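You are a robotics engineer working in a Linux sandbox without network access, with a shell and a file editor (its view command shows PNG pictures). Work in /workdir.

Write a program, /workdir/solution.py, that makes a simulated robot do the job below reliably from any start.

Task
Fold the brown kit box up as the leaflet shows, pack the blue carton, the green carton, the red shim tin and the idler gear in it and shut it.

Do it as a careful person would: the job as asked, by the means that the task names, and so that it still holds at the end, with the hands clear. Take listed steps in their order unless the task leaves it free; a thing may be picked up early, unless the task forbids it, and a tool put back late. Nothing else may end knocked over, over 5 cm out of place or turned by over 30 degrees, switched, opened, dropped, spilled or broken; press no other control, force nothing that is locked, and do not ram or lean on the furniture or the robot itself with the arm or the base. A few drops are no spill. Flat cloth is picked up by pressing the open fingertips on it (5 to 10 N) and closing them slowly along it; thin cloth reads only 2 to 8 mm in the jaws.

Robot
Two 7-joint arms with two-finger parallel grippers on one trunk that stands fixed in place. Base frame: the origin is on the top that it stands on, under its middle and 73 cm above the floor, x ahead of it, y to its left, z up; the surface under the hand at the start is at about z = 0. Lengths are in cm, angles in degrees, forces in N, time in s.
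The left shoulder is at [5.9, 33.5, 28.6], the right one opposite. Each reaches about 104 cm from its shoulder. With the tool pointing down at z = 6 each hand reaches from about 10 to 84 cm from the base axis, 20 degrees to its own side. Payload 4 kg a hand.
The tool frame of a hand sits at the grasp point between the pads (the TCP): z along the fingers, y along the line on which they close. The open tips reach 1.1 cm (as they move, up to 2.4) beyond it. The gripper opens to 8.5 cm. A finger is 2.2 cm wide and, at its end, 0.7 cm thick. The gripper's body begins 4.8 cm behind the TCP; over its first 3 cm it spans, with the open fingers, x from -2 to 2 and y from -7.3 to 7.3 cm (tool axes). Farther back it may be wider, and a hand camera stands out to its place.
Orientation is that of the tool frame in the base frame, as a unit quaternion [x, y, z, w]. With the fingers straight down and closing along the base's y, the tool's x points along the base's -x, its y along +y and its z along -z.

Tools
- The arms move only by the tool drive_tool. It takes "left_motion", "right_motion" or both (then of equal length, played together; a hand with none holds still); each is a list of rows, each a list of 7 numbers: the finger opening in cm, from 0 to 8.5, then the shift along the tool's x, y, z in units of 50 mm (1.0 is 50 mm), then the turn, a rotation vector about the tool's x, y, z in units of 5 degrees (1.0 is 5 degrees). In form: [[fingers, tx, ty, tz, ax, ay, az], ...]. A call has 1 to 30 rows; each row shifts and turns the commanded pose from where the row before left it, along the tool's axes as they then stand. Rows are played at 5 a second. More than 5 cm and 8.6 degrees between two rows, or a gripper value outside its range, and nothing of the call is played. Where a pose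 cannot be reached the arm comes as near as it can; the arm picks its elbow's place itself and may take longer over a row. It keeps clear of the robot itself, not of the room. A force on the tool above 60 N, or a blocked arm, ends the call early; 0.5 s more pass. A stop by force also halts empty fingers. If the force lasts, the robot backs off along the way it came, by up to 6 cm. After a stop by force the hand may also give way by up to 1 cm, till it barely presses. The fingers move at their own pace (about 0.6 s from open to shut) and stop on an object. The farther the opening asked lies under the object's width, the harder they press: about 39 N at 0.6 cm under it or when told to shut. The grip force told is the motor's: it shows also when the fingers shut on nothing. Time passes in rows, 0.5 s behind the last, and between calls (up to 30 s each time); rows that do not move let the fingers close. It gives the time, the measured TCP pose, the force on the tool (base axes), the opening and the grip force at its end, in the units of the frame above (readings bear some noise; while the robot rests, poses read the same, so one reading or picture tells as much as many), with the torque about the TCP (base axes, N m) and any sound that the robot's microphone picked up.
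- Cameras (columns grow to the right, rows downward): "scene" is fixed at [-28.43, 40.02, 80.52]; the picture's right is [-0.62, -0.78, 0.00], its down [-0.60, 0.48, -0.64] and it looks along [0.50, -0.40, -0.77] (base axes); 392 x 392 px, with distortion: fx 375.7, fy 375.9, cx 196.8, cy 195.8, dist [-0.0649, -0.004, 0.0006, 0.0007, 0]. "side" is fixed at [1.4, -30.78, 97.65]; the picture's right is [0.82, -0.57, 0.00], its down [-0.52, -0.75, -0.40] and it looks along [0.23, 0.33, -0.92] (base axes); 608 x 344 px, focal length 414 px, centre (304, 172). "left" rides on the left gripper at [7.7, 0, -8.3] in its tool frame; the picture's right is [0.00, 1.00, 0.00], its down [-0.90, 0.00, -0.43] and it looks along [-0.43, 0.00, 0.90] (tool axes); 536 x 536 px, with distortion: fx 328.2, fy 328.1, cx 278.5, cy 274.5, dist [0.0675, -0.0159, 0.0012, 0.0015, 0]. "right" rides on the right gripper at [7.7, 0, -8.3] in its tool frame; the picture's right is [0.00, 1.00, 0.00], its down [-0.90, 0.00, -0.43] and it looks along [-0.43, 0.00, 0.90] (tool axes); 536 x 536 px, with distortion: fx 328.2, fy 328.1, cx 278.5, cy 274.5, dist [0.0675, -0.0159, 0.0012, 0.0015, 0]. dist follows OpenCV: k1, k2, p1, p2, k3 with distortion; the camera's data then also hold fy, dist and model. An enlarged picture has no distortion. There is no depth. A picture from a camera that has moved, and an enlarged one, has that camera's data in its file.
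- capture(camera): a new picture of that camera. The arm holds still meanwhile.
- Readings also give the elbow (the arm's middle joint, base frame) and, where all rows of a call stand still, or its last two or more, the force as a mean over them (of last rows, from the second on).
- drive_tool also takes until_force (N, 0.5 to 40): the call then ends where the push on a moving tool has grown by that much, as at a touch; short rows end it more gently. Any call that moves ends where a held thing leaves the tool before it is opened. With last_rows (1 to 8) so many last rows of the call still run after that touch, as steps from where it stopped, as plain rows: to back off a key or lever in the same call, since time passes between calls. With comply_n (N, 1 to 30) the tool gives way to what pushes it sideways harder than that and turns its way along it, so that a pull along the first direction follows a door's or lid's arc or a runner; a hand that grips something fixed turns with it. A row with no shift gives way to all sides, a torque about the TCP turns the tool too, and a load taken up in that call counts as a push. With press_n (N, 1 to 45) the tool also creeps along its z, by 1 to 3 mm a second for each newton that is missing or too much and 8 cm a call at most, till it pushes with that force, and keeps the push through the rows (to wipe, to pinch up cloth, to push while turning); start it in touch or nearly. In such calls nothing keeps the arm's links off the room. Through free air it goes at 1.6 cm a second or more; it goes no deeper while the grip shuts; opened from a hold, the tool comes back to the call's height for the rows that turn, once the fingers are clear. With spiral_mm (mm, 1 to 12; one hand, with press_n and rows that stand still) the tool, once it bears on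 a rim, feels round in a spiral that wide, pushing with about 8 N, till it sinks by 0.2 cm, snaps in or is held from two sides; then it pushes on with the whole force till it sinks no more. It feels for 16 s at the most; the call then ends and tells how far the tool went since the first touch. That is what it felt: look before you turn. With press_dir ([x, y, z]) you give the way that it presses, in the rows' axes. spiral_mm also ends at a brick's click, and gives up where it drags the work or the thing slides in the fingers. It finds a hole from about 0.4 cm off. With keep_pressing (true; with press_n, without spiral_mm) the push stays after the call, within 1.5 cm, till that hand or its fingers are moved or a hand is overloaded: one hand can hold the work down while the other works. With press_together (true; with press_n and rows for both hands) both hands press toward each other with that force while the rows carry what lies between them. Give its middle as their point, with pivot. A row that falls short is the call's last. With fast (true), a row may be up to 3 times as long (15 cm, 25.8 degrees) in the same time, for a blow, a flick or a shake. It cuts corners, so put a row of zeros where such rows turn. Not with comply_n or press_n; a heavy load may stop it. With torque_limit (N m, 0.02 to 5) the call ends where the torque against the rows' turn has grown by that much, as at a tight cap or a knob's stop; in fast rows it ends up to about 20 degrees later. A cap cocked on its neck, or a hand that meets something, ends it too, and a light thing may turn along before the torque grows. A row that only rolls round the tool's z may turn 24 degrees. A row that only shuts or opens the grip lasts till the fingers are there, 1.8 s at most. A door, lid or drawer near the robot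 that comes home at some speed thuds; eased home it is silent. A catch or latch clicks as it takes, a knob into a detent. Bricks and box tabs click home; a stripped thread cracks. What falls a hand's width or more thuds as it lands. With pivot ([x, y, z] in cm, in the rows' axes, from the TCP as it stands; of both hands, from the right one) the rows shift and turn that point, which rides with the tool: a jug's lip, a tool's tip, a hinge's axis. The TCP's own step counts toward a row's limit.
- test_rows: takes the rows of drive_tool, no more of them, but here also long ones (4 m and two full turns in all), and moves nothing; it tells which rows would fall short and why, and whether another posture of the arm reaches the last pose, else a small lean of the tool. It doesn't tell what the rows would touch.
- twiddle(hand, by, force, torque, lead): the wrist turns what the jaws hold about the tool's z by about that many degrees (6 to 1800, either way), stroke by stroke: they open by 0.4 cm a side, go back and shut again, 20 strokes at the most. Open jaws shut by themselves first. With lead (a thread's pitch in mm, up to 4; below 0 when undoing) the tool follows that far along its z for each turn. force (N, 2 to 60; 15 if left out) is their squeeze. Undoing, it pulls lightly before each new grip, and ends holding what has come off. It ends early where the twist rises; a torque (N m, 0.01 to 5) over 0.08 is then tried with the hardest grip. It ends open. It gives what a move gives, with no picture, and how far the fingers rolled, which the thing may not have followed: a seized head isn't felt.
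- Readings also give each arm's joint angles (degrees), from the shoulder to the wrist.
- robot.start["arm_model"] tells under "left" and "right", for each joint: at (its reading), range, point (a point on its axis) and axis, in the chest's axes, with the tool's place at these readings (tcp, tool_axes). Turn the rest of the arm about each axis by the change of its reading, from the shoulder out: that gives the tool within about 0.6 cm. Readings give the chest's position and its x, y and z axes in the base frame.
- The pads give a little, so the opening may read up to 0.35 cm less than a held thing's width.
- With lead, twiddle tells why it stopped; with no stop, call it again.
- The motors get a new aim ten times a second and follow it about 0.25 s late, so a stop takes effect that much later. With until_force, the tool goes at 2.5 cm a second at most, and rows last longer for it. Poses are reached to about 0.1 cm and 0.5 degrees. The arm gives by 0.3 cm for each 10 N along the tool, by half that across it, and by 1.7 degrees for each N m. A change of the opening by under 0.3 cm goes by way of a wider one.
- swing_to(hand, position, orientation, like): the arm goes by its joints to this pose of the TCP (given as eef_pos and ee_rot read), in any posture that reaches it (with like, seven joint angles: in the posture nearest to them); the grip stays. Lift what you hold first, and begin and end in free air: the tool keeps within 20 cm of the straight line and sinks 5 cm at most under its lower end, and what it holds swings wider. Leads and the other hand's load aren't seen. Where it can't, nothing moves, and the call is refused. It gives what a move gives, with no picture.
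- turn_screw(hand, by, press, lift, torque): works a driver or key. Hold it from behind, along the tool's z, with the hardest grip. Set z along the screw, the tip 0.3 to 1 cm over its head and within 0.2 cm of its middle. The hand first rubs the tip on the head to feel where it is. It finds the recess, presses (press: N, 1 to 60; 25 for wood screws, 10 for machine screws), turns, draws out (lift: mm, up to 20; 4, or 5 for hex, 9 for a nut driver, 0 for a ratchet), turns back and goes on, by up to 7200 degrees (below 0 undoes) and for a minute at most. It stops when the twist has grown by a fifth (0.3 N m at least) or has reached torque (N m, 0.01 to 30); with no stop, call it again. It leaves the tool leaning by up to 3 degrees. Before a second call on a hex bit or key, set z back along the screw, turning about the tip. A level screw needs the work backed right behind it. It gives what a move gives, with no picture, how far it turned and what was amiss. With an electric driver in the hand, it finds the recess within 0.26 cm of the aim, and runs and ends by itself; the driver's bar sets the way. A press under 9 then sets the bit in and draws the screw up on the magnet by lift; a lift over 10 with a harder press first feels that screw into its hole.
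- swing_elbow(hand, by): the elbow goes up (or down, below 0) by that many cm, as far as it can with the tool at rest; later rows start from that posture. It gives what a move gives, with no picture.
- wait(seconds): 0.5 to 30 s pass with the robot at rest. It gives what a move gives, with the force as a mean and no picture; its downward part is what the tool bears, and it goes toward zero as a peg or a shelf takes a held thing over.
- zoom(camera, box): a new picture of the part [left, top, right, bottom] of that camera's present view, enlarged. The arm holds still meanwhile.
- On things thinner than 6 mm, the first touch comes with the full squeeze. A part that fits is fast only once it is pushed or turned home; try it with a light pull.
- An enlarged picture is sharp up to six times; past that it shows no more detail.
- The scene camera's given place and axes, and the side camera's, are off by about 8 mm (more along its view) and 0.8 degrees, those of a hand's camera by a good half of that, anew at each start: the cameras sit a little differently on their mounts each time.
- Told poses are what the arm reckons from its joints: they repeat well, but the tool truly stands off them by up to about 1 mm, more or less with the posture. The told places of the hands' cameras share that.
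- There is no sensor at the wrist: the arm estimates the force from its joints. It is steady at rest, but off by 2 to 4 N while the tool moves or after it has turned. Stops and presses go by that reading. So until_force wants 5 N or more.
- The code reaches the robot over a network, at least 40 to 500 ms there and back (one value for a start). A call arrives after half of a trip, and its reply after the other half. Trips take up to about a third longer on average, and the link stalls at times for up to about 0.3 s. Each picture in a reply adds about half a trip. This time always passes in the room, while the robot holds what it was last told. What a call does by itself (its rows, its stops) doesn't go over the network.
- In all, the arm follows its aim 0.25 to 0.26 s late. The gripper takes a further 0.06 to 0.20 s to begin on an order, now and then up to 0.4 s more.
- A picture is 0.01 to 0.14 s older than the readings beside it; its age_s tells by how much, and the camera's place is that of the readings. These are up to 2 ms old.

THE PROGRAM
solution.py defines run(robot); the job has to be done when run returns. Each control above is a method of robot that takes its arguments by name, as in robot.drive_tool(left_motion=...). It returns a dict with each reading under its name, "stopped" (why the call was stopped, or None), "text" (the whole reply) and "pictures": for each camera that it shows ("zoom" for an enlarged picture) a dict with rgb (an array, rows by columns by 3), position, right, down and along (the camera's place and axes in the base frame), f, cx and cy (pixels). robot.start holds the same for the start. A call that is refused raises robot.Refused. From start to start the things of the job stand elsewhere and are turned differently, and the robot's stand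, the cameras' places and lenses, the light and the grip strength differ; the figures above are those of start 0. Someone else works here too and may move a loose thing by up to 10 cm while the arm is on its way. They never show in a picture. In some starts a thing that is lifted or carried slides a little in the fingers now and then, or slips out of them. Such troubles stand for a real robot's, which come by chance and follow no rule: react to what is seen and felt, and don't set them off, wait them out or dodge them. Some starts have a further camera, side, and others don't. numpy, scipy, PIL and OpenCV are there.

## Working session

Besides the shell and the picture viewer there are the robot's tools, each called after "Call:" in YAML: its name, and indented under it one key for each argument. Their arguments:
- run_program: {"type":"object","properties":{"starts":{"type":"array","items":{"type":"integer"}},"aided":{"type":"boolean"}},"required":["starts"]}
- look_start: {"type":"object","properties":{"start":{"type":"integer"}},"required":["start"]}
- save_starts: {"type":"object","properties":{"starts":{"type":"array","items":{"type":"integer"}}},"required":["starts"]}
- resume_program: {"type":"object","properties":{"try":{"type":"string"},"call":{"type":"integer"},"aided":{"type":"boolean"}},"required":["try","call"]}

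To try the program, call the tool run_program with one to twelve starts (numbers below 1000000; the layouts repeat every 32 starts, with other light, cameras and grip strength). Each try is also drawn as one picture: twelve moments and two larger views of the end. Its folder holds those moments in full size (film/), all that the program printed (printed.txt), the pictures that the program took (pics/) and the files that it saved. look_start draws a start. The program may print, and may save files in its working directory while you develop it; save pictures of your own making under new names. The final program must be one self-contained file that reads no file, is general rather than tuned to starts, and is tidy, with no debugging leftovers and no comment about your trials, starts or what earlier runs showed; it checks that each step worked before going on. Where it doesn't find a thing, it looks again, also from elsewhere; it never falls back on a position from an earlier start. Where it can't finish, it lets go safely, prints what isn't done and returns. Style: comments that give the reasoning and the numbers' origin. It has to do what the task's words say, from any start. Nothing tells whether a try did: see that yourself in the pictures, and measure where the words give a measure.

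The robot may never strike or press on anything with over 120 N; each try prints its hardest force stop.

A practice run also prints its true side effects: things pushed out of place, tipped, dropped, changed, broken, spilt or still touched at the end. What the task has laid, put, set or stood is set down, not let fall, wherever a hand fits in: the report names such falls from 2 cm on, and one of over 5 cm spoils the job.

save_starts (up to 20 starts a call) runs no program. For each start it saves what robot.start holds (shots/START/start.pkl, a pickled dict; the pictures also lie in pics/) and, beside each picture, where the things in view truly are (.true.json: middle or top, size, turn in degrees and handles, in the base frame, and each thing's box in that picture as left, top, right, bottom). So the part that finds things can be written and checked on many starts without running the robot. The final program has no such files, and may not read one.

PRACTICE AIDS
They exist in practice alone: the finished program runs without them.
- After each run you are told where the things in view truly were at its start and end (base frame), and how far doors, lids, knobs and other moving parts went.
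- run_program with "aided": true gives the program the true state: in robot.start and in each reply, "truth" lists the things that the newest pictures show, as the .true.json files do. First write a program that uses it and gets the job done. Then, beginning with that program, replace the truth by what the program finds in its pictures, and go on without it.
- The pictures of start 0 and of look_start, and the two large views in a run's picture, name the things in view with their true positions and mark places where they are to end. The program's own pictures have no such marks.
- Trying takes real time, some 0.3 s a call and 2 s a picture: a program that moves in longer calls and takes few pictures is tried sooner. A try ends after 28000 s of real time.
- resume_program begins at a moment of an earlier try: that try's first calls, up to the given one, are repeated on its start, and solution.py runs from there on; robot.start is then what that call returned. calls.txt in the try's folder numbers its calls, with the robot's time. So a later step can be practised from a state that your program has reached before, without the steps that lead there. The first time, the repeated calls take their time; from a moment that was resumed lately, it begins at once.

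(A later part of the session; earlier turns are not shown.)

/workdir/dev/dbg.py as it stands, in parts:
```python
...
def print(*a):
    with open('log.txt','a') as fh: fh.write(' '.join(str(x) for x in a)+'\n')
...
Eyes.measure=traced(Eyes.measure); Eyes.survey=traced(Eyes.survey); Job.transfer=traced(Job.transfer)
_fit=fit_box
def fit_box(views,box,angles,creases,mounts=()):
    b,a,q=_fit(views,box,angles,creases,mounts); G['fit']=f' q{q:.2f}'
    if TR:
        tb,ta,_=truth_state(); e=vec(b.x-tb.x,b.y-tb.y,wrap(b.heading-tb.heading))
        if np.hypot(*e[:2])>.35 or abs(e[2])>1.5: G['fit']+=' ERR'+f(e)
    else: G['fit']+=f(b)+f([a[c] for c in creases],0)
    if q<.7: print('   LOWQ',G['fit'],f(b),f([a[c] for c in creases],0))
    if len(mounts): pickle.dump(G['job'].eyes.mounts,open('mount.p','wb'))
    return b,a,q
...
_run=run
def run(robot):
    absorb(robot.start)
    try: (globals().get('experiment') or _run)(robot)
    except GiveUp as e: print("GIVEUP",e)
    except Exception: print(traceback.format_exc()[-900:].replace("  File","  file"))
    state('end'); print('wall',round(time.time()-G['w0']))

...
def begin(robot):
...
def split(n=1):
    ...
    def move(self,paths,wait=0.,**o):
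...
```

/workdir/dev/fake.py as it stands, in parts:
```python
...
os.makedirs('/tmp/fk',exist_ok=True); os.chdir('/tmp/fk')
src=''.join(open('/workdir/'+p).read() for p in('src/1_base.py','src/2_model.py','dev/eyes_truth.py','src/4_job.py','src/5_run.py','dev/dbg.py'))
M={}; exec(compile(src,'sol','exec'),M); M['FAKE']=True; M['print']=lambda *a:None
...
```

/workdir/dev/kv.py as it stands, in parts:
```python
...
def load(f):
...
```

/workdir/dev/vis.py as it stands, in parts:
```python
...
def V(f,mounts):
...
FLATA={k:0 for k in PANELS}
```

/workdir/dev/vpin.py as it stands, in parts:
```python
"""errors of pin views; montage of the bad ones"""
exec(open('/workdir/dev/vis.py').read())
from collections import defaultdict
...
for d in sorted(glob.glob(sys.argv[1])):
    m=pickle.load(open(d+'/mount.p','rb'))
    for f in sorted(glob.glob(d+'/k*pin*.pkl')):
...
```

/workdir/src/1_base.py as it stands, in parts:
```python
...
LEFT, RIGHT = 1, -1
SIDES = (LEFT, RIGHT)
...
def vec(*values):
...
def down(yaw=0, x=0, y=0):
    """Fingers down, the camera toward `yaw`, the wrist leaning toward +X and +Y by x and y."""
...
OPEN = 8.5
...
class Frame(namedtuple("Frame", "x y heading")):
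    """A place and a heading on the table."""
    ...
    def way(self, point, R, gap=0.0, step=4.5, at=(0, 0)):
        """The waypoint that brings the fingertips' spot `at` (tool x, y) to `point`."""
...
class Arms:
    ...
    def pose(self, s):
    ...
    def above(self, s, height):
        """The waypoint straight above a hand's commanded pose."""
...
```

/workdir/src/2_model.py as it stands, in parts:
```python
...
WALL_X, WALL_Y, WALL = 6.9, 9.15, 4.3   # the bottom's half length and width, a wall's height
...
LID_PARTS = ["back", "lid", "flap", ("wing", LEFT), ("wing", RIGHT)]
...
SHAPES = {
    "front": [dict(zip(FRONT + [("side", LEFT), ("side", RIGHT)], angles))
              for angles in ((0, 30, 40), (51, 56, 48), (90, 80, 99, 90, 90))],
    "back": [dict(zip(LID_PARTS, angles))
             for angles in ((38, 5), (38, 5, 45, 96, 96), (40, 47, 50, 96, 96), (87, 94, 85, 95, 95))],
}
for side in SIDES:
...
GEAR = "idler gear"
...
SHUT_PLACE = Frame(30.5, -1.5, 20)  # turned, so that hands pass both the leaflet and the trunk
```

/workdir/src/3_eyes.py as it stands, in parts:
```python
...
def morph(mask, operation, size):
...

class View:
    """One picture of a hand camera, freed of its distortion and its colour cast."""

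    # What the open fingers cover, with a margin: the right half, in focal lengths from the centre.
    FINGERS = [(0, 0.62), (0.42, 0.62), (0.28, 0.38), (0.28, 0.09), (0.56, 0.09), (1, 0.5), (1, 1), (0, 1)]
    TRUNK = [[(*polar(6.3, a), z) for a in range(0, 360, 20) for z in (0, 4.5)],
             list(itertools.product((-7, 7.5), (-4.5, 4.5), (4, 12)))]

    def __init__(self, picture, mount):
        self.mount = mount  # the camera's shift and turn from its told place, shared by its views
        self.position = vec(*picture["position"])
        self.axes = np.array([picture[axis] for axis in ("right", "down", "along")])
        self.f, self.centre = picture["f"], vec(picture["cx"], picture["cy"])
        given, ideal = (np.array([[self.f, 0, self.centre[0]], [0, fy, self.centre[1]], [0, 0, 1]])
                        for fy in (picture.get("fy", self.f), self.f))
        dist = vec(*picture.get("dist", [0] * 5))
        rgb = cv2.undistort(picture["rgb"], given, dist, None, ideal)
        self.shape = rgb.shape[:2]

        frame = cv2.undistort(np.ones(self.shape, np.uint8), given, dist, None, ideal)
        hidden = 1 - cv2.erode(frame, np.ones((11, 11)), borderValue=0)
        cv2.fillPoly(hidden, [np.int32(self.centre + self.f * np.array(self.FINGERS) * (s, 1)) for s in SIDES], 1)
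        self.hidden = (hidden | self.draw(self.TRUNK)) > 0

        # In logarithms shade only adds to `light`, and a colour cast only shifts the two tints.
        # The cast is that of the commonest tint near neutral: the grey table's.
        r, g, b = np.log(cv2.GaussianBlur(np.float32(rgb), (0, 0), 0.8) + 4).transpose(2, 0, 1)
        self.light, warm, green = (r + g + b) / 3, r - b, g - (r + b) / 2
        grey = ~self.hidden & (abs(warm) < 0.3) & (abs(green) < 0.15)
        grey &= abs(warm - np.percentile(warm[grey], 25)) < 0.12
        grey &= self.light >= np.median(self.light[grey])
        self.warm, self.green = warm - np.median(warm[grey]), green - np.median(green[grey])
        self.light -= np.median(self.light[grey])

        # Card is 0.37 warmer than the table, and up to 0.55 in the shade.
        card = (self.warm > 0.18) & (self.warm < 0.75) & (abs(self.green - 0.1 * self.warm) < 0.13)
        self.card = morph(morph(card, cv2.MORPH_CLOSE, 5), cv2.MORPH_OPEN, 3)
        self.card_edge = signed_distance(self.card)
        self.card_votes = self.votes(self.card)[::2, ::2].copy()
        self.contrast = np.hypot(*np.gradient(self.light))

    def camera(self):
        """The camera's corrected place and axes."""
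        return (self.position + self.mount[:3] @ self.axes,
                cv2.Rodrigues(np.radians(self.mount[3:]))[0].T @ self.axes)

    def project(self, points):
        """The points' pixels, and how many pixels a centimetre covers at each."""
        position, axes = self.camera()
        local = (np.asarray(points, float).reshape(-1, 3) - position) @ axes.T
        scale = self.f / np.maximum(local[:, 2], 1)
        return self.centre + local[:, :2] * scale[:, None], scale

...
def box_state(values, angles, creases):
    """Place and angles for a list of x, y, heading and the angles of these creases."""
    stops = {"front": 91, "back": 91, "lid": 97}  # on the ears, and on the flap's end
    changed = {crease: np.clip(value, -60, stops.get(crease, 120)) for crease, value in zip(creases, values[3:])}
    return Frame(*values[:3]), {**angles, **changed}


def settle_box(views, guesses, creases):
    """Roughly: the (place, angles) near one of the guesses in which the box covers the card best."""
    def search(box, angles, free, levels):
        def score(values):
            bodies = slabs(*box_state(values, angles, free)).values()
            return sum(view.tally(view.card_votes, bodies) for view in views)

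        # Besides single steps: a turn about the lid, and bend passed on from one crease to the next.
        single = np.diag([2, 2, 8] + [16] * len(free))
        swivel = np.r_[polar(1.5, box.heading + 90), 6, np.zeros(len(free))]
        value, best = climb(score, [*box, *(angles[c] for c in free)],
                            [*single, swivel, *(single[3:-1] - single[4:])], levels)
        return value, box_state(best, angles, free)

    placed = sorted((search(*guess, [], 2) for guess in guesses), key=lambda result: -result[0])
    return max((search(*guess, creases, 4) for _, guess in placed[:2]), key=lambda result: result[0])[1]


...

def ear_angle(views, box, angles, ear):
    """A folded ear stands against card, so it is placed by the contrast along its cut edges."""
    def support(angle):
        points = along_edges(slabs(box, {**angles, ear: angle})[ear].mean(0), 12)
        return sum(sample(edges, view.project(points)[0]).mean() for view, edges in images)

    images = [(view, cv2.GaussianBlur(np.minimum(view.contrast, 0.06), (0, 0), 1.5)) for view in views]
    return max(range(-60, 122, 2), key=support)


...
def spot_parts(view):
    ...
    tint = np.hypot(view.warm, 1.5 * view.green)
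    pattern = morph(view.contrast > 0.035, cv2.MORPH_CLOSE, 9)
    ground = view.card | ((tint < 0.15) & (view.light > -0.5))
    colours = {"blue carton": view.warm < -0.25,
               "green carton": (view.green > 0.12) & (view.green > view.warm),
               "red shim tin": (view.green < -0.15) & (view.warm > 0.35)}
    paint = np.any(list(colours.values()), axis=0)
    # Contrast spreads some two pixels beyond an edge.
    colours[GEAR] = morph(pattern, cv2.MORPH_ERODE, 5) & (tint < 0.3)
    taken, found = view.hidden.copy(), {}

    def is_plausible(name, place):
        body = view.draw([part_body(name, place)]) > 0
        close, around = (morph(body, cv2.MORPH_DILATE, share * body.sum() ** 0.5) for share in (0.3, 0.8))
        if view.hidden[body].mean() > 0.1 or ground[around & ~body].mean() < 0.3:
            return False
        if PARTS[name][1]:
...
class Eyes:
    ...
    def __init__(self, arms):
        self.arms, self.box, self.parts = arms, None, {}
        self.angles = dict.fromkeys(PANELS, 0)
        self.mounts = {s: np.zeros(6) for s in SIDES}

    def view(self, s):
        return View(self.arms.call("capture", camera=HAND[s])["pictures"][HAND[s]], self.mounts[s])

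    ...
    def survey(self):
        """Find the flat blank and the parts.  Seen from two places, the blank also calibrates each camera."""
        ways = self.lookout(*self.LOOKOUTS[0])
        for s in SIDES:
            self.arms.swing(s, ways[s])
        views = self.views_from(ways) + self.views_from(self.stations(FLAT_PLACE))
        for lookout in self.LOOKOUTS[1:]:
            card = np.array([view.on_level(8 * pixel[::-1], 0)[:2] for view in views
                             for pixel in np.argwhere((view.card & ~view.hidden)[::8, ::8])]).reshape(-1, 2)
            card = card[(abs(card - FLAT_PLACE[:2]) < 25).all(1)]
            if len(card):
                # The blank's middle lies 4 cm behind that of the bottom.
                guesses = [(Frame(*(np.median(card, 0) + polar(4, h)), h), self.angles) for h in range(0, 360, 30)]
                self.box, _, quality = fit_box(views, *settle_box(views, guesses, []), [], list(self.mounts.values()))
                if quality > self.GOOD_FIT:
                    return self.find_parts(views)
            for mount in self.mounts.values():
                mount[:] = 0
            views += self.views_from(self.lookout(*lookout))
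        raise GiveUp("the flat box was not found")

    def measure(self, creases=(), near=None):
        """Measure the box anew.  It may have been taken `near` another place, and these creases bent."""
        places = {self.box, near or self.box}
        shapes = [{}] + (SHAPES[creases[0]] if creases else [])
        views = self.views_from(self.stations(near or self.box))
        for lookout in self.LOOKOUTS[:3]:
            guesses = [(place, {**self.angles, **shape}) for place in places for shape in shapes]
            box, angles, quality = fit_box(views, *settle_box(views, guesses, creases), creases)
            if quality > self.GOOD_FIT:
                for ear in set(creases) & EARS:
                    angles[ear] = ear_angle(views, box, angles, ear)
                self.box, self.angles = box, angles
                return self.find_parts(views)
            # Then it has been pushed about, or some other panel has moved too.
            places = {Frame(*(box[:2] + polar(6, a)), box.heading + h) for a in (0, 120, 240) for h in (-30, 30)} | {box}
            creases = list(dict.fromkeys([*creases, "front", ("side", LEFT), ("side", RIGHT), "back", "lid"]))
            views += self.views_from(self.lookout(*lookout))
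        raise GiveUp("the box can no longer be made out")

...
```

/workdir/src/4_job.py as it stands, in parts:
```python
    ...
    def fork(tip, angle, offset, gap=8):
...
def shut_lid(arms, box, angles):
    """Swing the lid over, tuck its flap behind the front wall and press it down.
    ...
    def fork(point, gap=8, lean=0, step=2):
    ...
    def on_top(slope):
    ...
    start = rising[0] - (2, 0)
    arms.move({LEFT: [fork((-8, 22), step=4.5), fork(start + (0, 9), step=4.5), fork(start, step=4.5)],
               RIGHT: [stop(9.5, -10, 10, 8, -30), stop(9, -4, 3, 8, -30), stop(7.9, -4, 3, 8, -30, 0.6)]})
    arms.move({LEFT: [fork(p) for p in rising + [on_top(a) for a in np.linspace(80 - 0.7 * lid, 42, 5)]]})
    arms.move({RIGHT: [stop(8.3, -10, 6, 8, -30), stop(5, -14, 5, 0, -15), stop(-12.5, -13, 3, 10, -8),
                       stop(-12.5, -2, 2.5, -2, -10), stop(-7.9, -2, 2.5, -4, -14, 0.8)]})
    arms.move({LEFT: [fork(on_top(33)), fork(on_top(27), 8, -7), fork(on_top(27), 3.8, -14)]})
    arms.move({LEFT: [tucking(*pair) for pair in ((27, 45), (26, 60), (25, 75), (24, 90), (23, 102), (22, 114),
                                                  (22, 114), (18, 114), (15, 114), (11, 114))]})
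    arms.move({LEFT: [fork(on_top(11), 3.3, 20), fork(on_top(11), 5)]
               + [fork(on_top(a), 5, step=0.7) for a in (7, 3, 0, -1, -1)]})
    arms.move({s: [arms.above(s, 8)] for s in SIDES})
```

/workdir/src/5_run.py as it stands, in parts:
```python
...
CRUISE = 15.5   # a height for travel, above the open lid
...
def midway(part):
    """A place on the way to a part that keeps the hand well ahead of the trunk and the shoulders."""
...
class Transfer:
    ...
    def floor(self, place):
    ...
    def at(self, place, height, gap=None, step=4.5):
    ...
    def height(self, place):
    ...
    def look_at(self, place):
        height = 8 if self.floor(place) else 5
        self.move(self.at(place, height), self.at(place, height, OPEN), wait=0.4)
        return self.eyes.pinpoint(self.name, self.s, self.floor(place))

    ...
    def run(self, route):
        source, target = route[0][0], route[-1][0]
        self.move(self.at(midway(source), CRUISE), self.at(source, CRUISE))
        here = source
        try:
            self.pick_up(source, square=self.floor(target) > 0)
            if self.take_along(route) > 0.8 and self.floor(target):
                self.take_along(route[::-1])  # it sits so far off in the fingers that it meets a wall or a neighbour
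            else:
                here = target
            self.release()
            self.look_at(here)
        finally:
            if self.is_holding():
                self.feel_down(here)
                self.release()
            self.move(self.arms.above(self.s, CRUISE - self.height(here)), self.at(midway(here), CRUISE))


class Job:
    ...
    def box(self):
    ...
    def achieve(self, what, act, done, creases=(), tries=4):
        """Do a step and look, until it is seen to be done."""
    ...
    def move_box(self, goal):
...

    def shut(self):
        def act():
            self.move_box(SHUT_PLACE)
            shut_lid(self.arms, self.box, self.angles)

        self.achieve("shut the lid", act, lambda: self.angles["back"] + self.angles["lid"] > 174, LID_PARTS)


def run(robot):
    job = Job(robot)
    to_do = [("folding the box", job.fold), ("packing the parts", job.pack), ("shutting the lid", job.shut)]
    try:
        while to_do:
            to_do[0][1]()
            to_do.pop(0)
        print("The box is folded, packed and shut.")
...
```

View /workdir/v/a.png

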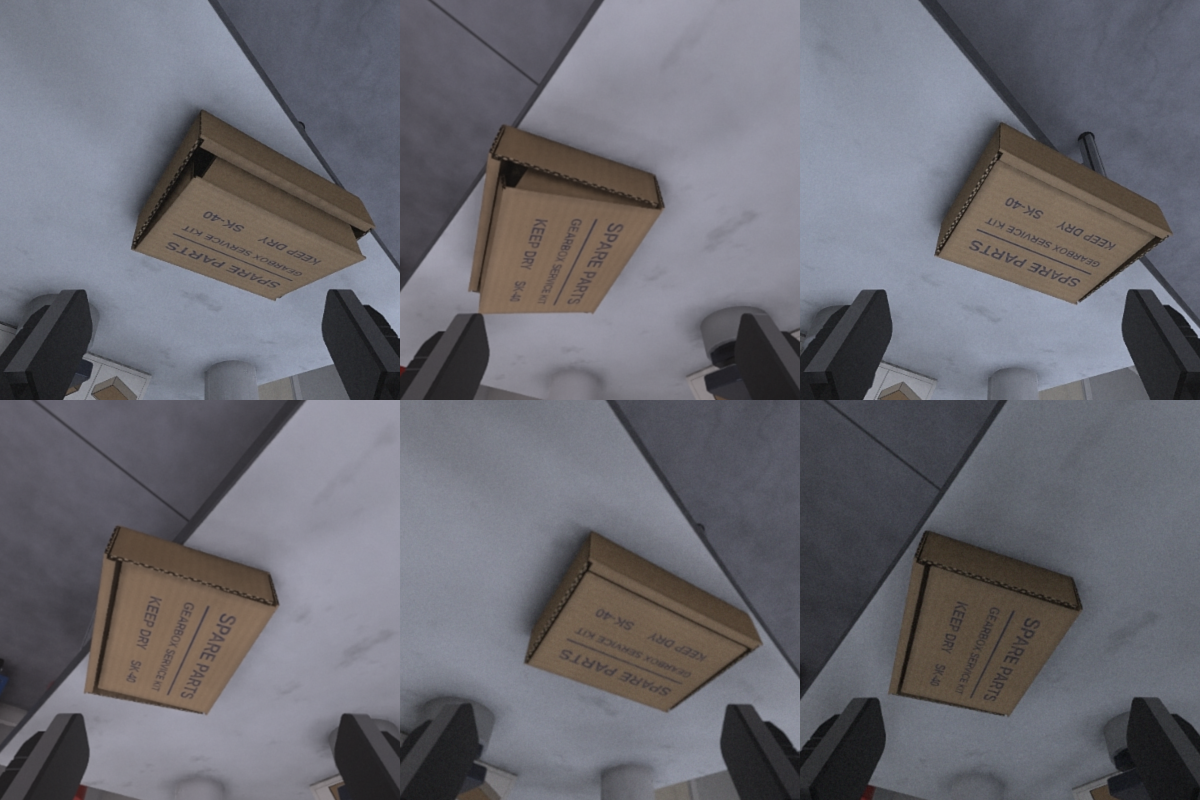

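```bash
cd /workdir && python3 - <<'E'
p='src/3_eyes.py'; s=open(p).read()
s=s.replace('''class View:
    """One picture of a hand camera, freed of its distortion and its colour cast."""
''','''class Camera:
    """What is learnt about a hand camera: its shift and turn from the told place, and its colour cast."""

    def __init__(self):
        self.mount, self.cast = np.zeros(6), None


class View:
    """One picture of a hand camera, freed of its distortion and its colour cast."""
''')
s=s.replace('''    def __init__(self, picture, mount):
        self.mount = mount  # the camera's shift and turn from its told place, shared by its views
        self.position = vec(*picture["position"])
''','''    def __init__(self, picture, camera):
        self.mount, self.position = camera.mount, vec(*picture["position"])
''')
a=s.index("        r, g, b = np.log("); b=s.index("        # Card is 0.37")
s=s[:a]+'''        r, g, b = np.log(cv2.GaussianBlur(np.float32(rgb), (0, 0), 0.8) + 4).transpose(2, 0, 1)
        channels = light, warm, green = (r + g + b) / 3, r - b, g - (r + b) / 2
        if camera.cast is None:
            grey = ~self.hidden & (abs(warm) < 0.35) & (abs(green) < 0.18)
            grey &= abs(warm - np.percentile(warm[grey], 25)) < 0.12
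            grey &= light >= np.median(light[grey])
            camera.cast = [np.median(channel[grey]) for channel in channels]
        self.light, self.warm, self.green = (channel - cast for channel, cast in zip(channels, camera.cast))

'''+s[b:]
s=s.replace("self.mounts = {s: np.zeros(6) for s in SIDES}","self.cameras = {s: Camera() for s in SIDES}").replace("self.mounts[s])","self.cameras[s])")
s=s.replace("[], list(self.mounts.values()))","[], mounts)").replace("for mount in self.mounts.values():","for mount in mounts:")
s=s.replace("        for lookout in self.LOOKOUTS[1:]:\n","        mounts = [camera.mount for camera in self.cameras.values()]\n        for lookout in self.LOOKOUTS[1:]:\n")
s=s.replace("    def camera(self):","    def pose(self):").replace("self.camera()","self.pose()")
s=s.replace("colours[GEAR] = morph(pattern, cv2.MORPH_ERODE, 5) & (tint < 0.3)","colours[GEAR] = morph(pattern, cv2.MORPH_ERODE, 5) & ~paint")
open(p,'w').write(s)
p='dev/vis.py'; s=open(p).read()
s+='''
def cams(d):
    m=pickle.load(open(d+'/mount.p','rb')); C={s:Camera() for s in SIDES}
    for s in SIDES: C[s].mount[:]=m[s]
    for f in sorted(glob.glob(d+'/k*.pkl'))[:2]: V(f,C)
    return C
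'''
open(p,'w').write(s)
E
sed -i "s/pickle.load(open(d+'\/mount.p','rb'))/cams(d)/" dev/vpin.py dev/vpart.py
sed -i "s/pickle.dump(G\['job'\].eyes.mounts,/pickle.dump(dict(zip(SIDES,mounts)),/" dev/dbg.py
cat > /tmp/t.py <<'E'
exec(open('/workdir/dev/vis.py').read())
for d,k in [('runs/061_start38',-10),('runs/061_start38',-8),('runs/061_start39',-4)]+[(d,-2) for d in sorted(glob.glob('runs/061*'))]:
    C=cams(d); fs=sorted(glob.glob(d+'/k*.pkl')); vs,T=V(fs[k],C); vs+=V(fs[k+1],C)[0]
    A={**FLATA,**T[1]}; b0=Frame(*T[0])._replace(x=T[0][0]-.5)
    b,a=settle_box(vs,[(b0,{**A,**sh}) for sh in SHAPES['back']],LID_PARTS); b,a,q=fit_box(vs,b,a,LID_PARTS)
    b2,a2,q2=fit_box(vs,b0,{**A,**SHAPES['back'][-1]},[]);  b3,a3,q3=fit_box(vs,b2,a2,['lid'])
    print(d[-2:],T[1]['lid'],vec(*[a[c] for c in LID_PARTS]).round(),round(q,2),'| fixed',round(q2,2),'lid only',round(a3['lid']),round(q3,2))
E
python3 /tmp/t.py; python3 dev/vpin.py 'runs/061*' | grep gear; python3 dev/vpart.py 'runs/05[37]_*' | grep -E "gear|^0"
cat > dev/x.py <<'E'
def experiment(robot):
    j,a,b=begin(robot); VERBOSE.add('shut_lid'); split(2)
    shut_lid(a,b,j.angles)
E
./mk dev/x.py
```

```text
38 82.0 [ 91.  75. 120.  79.  95.] 0.89 | fixed 0.96 lid only 80 0.97
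38 95.6 [ 91.  97.  68. 103.  87.] 0.99 | fixed 1.0 lid only 91 1.0
39 94.1 [91. 91. 62. 89. 95.] 1.0 | fixed 1.0 lid only 91 1.0
33 94.4 [91. 97. 70. 93. 95.] 1.0 | fixed 1.0 lid only 91 1.0
34 94.2 [91. 87. 71. 91. 94.] 1.0 | fixed 1.0 lid only 91 1.0
35 93.7 [91. 87. 85. 95. 95.] 1.0 | fixed 1.0 lid only 91 1.0
37 93.7 [ 91.  97.  69. 103.  88.] 1.0 | fixed 1.0 lid only 91 1.0
38 95.6 [ 91.  97.  68. 103.  91.] 0.99 | fixed 1.0 lid only 91 1.0
39 94.1 [91. 97. 69. 93. 95.] 1.0 | fixed 1.0 lid only 92 1.0
('idler gear', False) 8 miss 0 mean [0.3  0.93] max e 0.54 min q 0.91
('idler gear', True) 7 miss 0 mean [0.4  0.88] max e 0.6 min q 0.8
('idler gear', 'first') 10 miss 0 mean [0.41 0.   0.88] max [0.69 0.  ] minq 0.72
('idler gear', 'inbox') 8 miss 18 mean [0.61 0.   0.76] max [0.88 0.  ] minq 0.65
('idler gear', 'look') 35 miss 0 mean [0.38 0.   0.9 ] max [0.78 0.  ] minq 0.73
('idler gear', 'pin') 15 miss 0 mean [0.23 0.   0.92] max [0.44 0.  ] minq 0.9
('idler gear', 'survey') 10 miss 0 mean [0.35 0.   0.92] max [0.51 0.  ] minq 0.87
0.08903118977781202 0.3660430908203125 23
```

Call:
resume_program:
  try: "061_start38"
  call: 270
  aided: true

```text
start 38: the program ran to its end; ended at 580 s after 24 calls; force stops 0; side effects: none; picture: runs/062_start38/film.png
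truly, at the start (base frame, cm): brown kit box middle [21.3, 6.9, 0.2], turned 117.0 degrees; blue carton middle [26.3, -24.2, 1.0], turned -150.0 degrees; brown kit box inside top [21.1, 6.8, 0.3], turned 117.0 degrees; green carton middle [16.2, -19.1, 0.9], turned -9.0 degrees; red shim tin middle [19.0, 40.1, 0.9], turned 144.0 degrees; idler gear middle [16.2, 24.0, 0.9], turned 72.0 degrees; brown kit box left front ear middle [34.7, 1.1, 0.2], turned to -0.0 degrees (shut 90.0, open 0.0); brown kit box left side middle [26.4, -3.2, 0.2], turned to 0.0 degrees (shut 90.0, open 0.0); brown kit box wall top middle [31.5, 12.2, 0.2], turned to -0.0 degrees (shut 90.0, open 0.0); brown kit box front wall middle [29.3, 11.0, 0.2], turned to -0.0 degrees (shut 90.0, open 0.0); brown kit box inner wall middle [33.7, 13.3, 0.2], turned to 0.0 degrees (shut 90.0, open 0.0); brown kit box left back ear middle [18.4, -7.3, 0.2], turned to 0.0 degrees (shut 90.0, open 0.0); brown kit box back wall middle [13.2, 2.7, 0.2], turned to -0.0 degrees (shut 90.0, open 0.0); brown kit box right front ear middle [24.3, 21.2, 0.2], turned to -0.0 degrees (shut 90.0, open 0.0); brown kit box right side middle [16.1, 16.9, 0.2], turned to 0.0 degrees (shut 90.0, open 0.0); brown kit box left lid wing middle [10.1, -10.5, 0.2], turned to 0.0 degrees (shut 90.0, open 0.0)
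truly, at the end (base frame, cm): brown kit box middle [31.0, -0.9, 0.2], turned 108.0 degrees; blue carton middle [32.1, 3.2, 1.3], turned -161.0 degrees; brown kit box inside top [30.9, -1.0, 0.3], turned 108.0 degrees; green carton middle [34.8, -3.8, 1.2], turned 19.0 degrees; red shim tin middle [26.8, 1.4, 1.2], turned 153.0 degrees; idler gear middle [29.4, -5.5, 1.2], turned 100.0 degrees; brown kit box wall top middle [37.3, 1.1, 4.5], turned to 82.6 degrees (shut 90.0, open 0.0); brown kit box back wall middle [24.4, -3.2, 2.3], turned to 87.1 degrees (shut 90.0, open 0.0); brown kit box left back ear middle [26.9, -9.4, 2.3], turned to 89.4 degrees (shut 90.0, open 0.0); brown kit box lid flap middle [36.5, 0.9, 2.6], turned to 86.0 degrees (shut 90.0, open 0.0); brown kit box lid middle [30.3, -1.2, 4.4], turned to 93.5 degrees (shut 90.0, open 0.0); brown kit box inner wall middle [36.9, 1.0, 2.4], turned to 96.3 degrees (shut 90.0, open 0.0); brown kit box front wall middle [37.6, 1.2, 2.3], turned to 89.4 degrees (shut 90.0, open 0.0); brown kit box right front ear middle [35.2, 7.3, 2.3], turned to 89.5 degrees (shut 90.0, open 0.0); brown kit box left front ear middle [39.3, -5.0, 2.3], turned to 89.5 degrees (shut 90.0, open 0.0); brown kit box left lid wing middle [33.3, -9.2, 2.8], turned to 95.7 degrees (shut 90.0, open 0.0)
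truly, parts that move: brown kit box left front ear turns from 90 (shut) to 0 (open) degrees: -0 at the start, -68.5 to 160.5 on the way, 89.5 at the end; brown kit box left side turns from 90 (shut) to 0 (open) degrees: 0 at the start, -0.1 to 157.7 on the way, 88.8 at the end; brown kit box wall top turns from 90 (shut) to 0 (open) degrees: -0 at the start, -0 to 97.3 on the way, 82.6 at the end; brown kit box front wall turns from 90 (shut) to 0 (open) degrees: -0 at the start, -0.2 to 90.7 on the way, 89.4 at the end; brown kit box inner wall turns from 90 (shut) to 0 (open) degrees: 0 at the start, -0.1 to 111.5 on the way, 96.3 at the end; brown kit box left back ear turns from 90 (shut) to 0 (open) degrees: 0 at the start, -68.5 to 164.6 on the way, 89.4 at the end; brown kit box back wall turns from 90 (shut) to 0 (open) degrees: -0 at the start, -0.3 to 90.6 on the way, 87.1 at the end; brown kit box right front ear turns from 90 (shut) to 0 (open) degrees: -0 at the start, -69.1 to 159.3 on the way, 89.5 at the end
```

```bash
cd /workdir && ./lga 200 | tail -17
```

```text
#10 t557   . r[5,-14,5.1]F[-1,1,-0]g0.0 [30.6,-1.2,17] 
#11 t560   . r[-12.4,-2,2.6]F[-1,-1,1]g0.0 [30.6,-1.2,17] back=91 be+=90
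#12 t562   . r[-7.9,-2,2.6]F[-1,-1,-0]g0.0 [30.9,-1.1,17] 
#13 t563   . l[6.6,0.1,8.8]F[0,0,1]g8.07 [30.8,-1.1,17] lid=61
#14 t565   . l[4.4,0.1,9.7]F[2,2,3]g3.75 [30.8,-1.1,18] 
#15 t567   . l[4.4,0.1,9.1]F[3,3,3]g3.55 [30.8,-1.1,18] lid=64 flap=63
#16 t568   . l[4.4,0.1,8.5]F[4,2,5]g3.0 [30.8,-1.1,18] back=88 lid=69 flap=84
#17 t569   . l[4.3,0.1,8.1]F[6,3,4]g2.45 [30.8,-1.1,18] lid=72 flap=100
#18 t571   . l[4.5,0.1,7.3]F[6,2,4]g2.45 [30.8,-1.1,18] lid=76
#19 t572   . l[4.8,0.1,5.9]F[4,1,2]g2.45 [30.8,-1.1,18] lid=83 flap=102
#20 t574   . l[6,0.1,6.3]F[0,-1,2]g5.0 [31,-1,18] flap=92
#21 t576   . l[6.3,0.1,4.9]F[1,-0,4]g5.0 [31,-1,18] lid=90 flap=89
#22 t577   . l[6.3,0.1,4.3]F[2,-0,3]g5.0 [31,-1,18] lid=93 flap=86
#23 t578   . l[6.3,0.1,4.2]F[1,1,3]g5.0 [31,-1,18] 
#24 t580   . l[6.2,0.1,12.2]F[1,0,1]g5.0 r[-7.8,-2,10.6]F[-1,0,1]g0.0 [31,-0.9,18] 
#24 t580 end [31,-0.9,18] 
wall 718
```

```bash
cd /workdir && python3 - <<'E'
p='src/4_job.py'; s=open(p).read()
s=s.replace('''(22, 114), (18, 114), (15, 114), (11, 114))]})
    arms.move({LEFT: [fork(on_top(11), 3.3, 20), fork(on_top(11), 5)]
               + [fork(on_top(a), 5, step=0.7) for a in (7, 3, 0, -1, -1)]})
    arms.move({s: [arms.above(s, 8)] for s in SIDES})
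''','''(22, 114), (18, 114), (15, 114), (12.5, 114))]})
    # The front finger rises before it opens, so that it passes over the front wall.
    arms.move({LEFT: [fork(on_top(12), gap, lean) for gap, lean in ((2.5, 20), (3.2, 5), (5, 0))]
               + [fork(on_top(a), 5, step=0.7) for a in (7, 3, 0, -1, -1)]})
    arms.move({s: [arms.above(s, 8)] for s in SIDES})


def press_lid(arms, box):
    """Press home a lid that stands ajar with its flap already behind the front wall."""
    arms.move({LEFT: [box.way((4, 0, z), down(90), step=step) for z, step in ((10, 4.5), (WALL, 0.6))]}, wait=0.6)
    arms.move({LEFT: [arms.above(LEFT, 8)]})
''')
open(p,'w').write(s)
p='src/2_model.py'; s=open(p).read()
s=s.replace('''    "back": [dict(zip(LID_PARTS, angles))
             for angles in ((38, 5), (38, 5, 45, 96, 96), (40, 47, 50, 96, 96), (87, 94, 85, 95, 95))],
''','''    "back": [dict(zip(LID_PARTS, angles)) for angles in ((38, 5), (38, 5, 45, 96, 96))],
    "lid": [dict(zip(LID_PARTS, angles)) for angles in ((40, 47, 50, 96, 96), (87, 80, 90, 95, 95), (87, 94, 85, 95, 95))],
''')
open(p,'w').write(s)
p='src/3_eyes.py'; s=open(p).read()
s=s.replace('''    """Roughly: the (place, angles) near one of the guesses in which the box covers the card best."""''','''    """Roughly: the two (place, angles), each near one of the guesses, in which the box covers the card best."""''')
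s=s.replace('''    return max((search(*guess, creases, 4) for _, guess in placed[:2]), key=lambda result: result[0])[1]''','''    return [search(*guess, creases, 4)[1] for _, guess in placed[:2]]''')
s=s.replace('''def ear_angle(''','''def find_box(views, guesses, creases):
    return max((fit_box(views, *rough, creases) for rough in settle_box(views, guesses, creases)), key=lambda fit: fit[2])


def ear_angle(''')
s=s.replace("fit_box(views, *settle_box(views, guesses, []), [], mounts)","fit_box(views, *find_box(views, guesses, [])[:2], [], mounts)")
s=s.replace("fit_box(views, *settle_box(views, guesses, creases), creases)\n","find_box(views, guesses, creases)\n")
open(p,'w').write(s)
p='src/5_run.py'; s=open(p).read()
a=s.index('    def shut(self):'); b=s.index('def run(robot)')
s=s[:a]+'''    def shut(self):
        def slope():
            return 180 - self.angles["back"] - self.angles["lid"]

        def act():
            if slope() < 22:
                press_lid(self.arms, self.box)
            else:
                self.move_box(SHUT_PLACE)
                shut_lid(self.arms, self.box, self.angles)

        self.achieve("shut the lid", act, lambda: slope() < 4, ["lid", "back"])


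'''+s[b:]
s=s.replace('''        height = 8 if self.floor(place) else 5
        self.move(self.at(place, height), self.at(place, height, OPEN), wait=0.4)
''','''        if self.floor(place):  # from where no wall hides any of the four spots
            self.move(self.at(place, 8), self.eyes.box.way((-2.5, 0, 9), down(), OPEN), wait=0.4)
        else:
            self.move(self.at(place, 5), self.at(place, 5, OPEN), wait=0.4)
''')
s=s.replace('''            self.move(self.arms.above(self.s, CRUISE - self.height(here)), self.at(midway(here), CRUISE))''','''            self.move(self.arms.above(self.s, CRUISE - self.height(here)), self.at(midway(here), CRUISE))''')
open(p,'w').write(s)
p='dev/dbg.py'; s=open(p).read()
s=s.replace('''_fit=fit_box
def fit_box(views,box,angles,creases,mounts=()):
    b,a,q=_fit(views,box,angles,creases,mounts); G['fit']=f' q{q:.2f}\'''','''_fit=fit_box; _find=find_box
def fit_box(views,box,angles,creases,mounts=()):
    r=_fit(views,box,angles,creases,mounts); return told(*r,creases,mounts) if len(mounts) else r
def find_box(views,guesses,creases): return told(*_find(views,guesses,creases),creases,())
def told(b,a,q,creases,mounts):
    G['fit']=f' q{q:.2f}\'''')
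open(p,'w').write(s)
E
cat > /tmp/t.py <<'E'
exec(open('/workdir/dev/vis.py').read())
for d,k in [('runs/061_start38',-10),('runs/061_start38',-8),('runs/061_start39',-4)]+[(d,-2) for d in sorted(glob.glob('runs/061*'))]:
    C=cams(d); fs=sorted(glob.glob(d+'/k*.pkl')); vs,T=V(fs[k],C); vs+=V(fs[k+1],C)[0]; o=[]
    for i in range(4):
        A={**FLATA,**T[1],'back':40,'lid':0,'flap':25,('wing',1):110,('wing',-1):85}; b0=Frame(*(T[0]+np.random.uniform(-1,1,3)*(2,1,4)))
        b,a,q=find_box(vs,[(b0,{**A,**sh}) for sh in [{}]+SHAPES['lid']],['lid','back']); o+=[f"{a['back']:.0f}/{a['lid']:.0f} q{q:.2f}"]
    print(d[-2:],T[1]['lid'],o)
E
python3 /tmp/t.py; ./mk
```

```text
38 82.0 ['84/83 q1.00', '91/76 q0.85', '84/83 q1.00', '84/83 q1.00']
38 95.6 ['86/92 q1.00', '86/97 q1.00', '91/87 q0.95', '86/93 q1.00']
39 94.1 ['91/85 q0.98', '91/87 q1.00', '87/92 q1.00', '91/97 q1.00']
33 94.4 ['91/97 q0.98', '86/92 q1.00', '91/87 q1.00', '86/97 q1.00']
34 94.2 ['86/92 q1.00', '91/86 q1.00', '86/97 q1.00', '91/86 q1.00']
35 93.7 ['91/97 q1.00', '91/97 q0.99', '91/88 q1.00', '86/92 q1.00']
37 93.7 ['87/97 q1.00', '91/97 q1.00', '91/85 q0.97', '91/97 q1.00']
38 95.6 ['86/97 q1.00', '86/92 q1.00', '91/87 q0.94', '91/87 q0.94']
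39 94.1 ['87/92 q1.00', '87/92 q1.00', '87/92 q1.00', '87/97 q1.00']
```

```bash
cd /workdir && sed -i 's/"back": 91, "lid": 97}/"back": 87, "lid": 97}/' src/3_eyes.py && sed -i 's/slope() < 4,/slope() < 5,/' src/5_run.py && python3 /tmp/t.py; ./mk
cat > lgs <<'E'
#!/bin/bash
# short log: only the unusual lines
n=$(ls /workdir/runs | tail -1 | cut -c1-3); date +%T
for d in /workdir/runs/${1:-$n}_*; do echo "== $(basename $d) $(grep -c catch_front $d/log.txt)c $(grep -c drag $d/log.txt)d"; grep -E "ERR|LOWQ|STOP|Trouble|Stopped|Error|shut_lid|press_lid| e[1-9]| e0\.[7-9]|q0\.[0-7]|reach" $d/log.txt | cut -c1-${2:-140} | head -${3:-14}; done
E
chmod +x lgs
```

```text
38 82.0 ['87/80 q0.99', '87/80 q0.98', '84/83 q1.00', '87/80 q0.98']
38 95.6 ['87/97 q1.00', '87/91 q1.00', '87/97 q1.00', '87/91 q1.00']
39 94.1 ['87/91 q1.00', '87/97 q1.00', '87/91 q1.00', '87/97 q1.00']
33 94.4 ['87/97 q1.00', '87/91 q1.00', '87/91 q1.00', '87/91 q1.00']
34 94.2 ['87/97 q1.00', '87/91 q1.00', '87/91 q1.00', '87/97 q1.00']
35 93.7 ['87/92 q1.00', '87/91 q1.00', '87/97 q1.00', '87/92 q1.00']
37 93.7 ['87/91 q1.00', '87/91 q1.00', '87/97 q1.00', '87/97 q1.00']
38 95.6 ['87/91 q1.00', '87/91 q1.00', '87/91 q1.00', '85/93 q1.00']
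39 94.1 ['87/97 q1.00', '87/92 q1.00', '87/92 q1.00', '87/92 q1.00']
```

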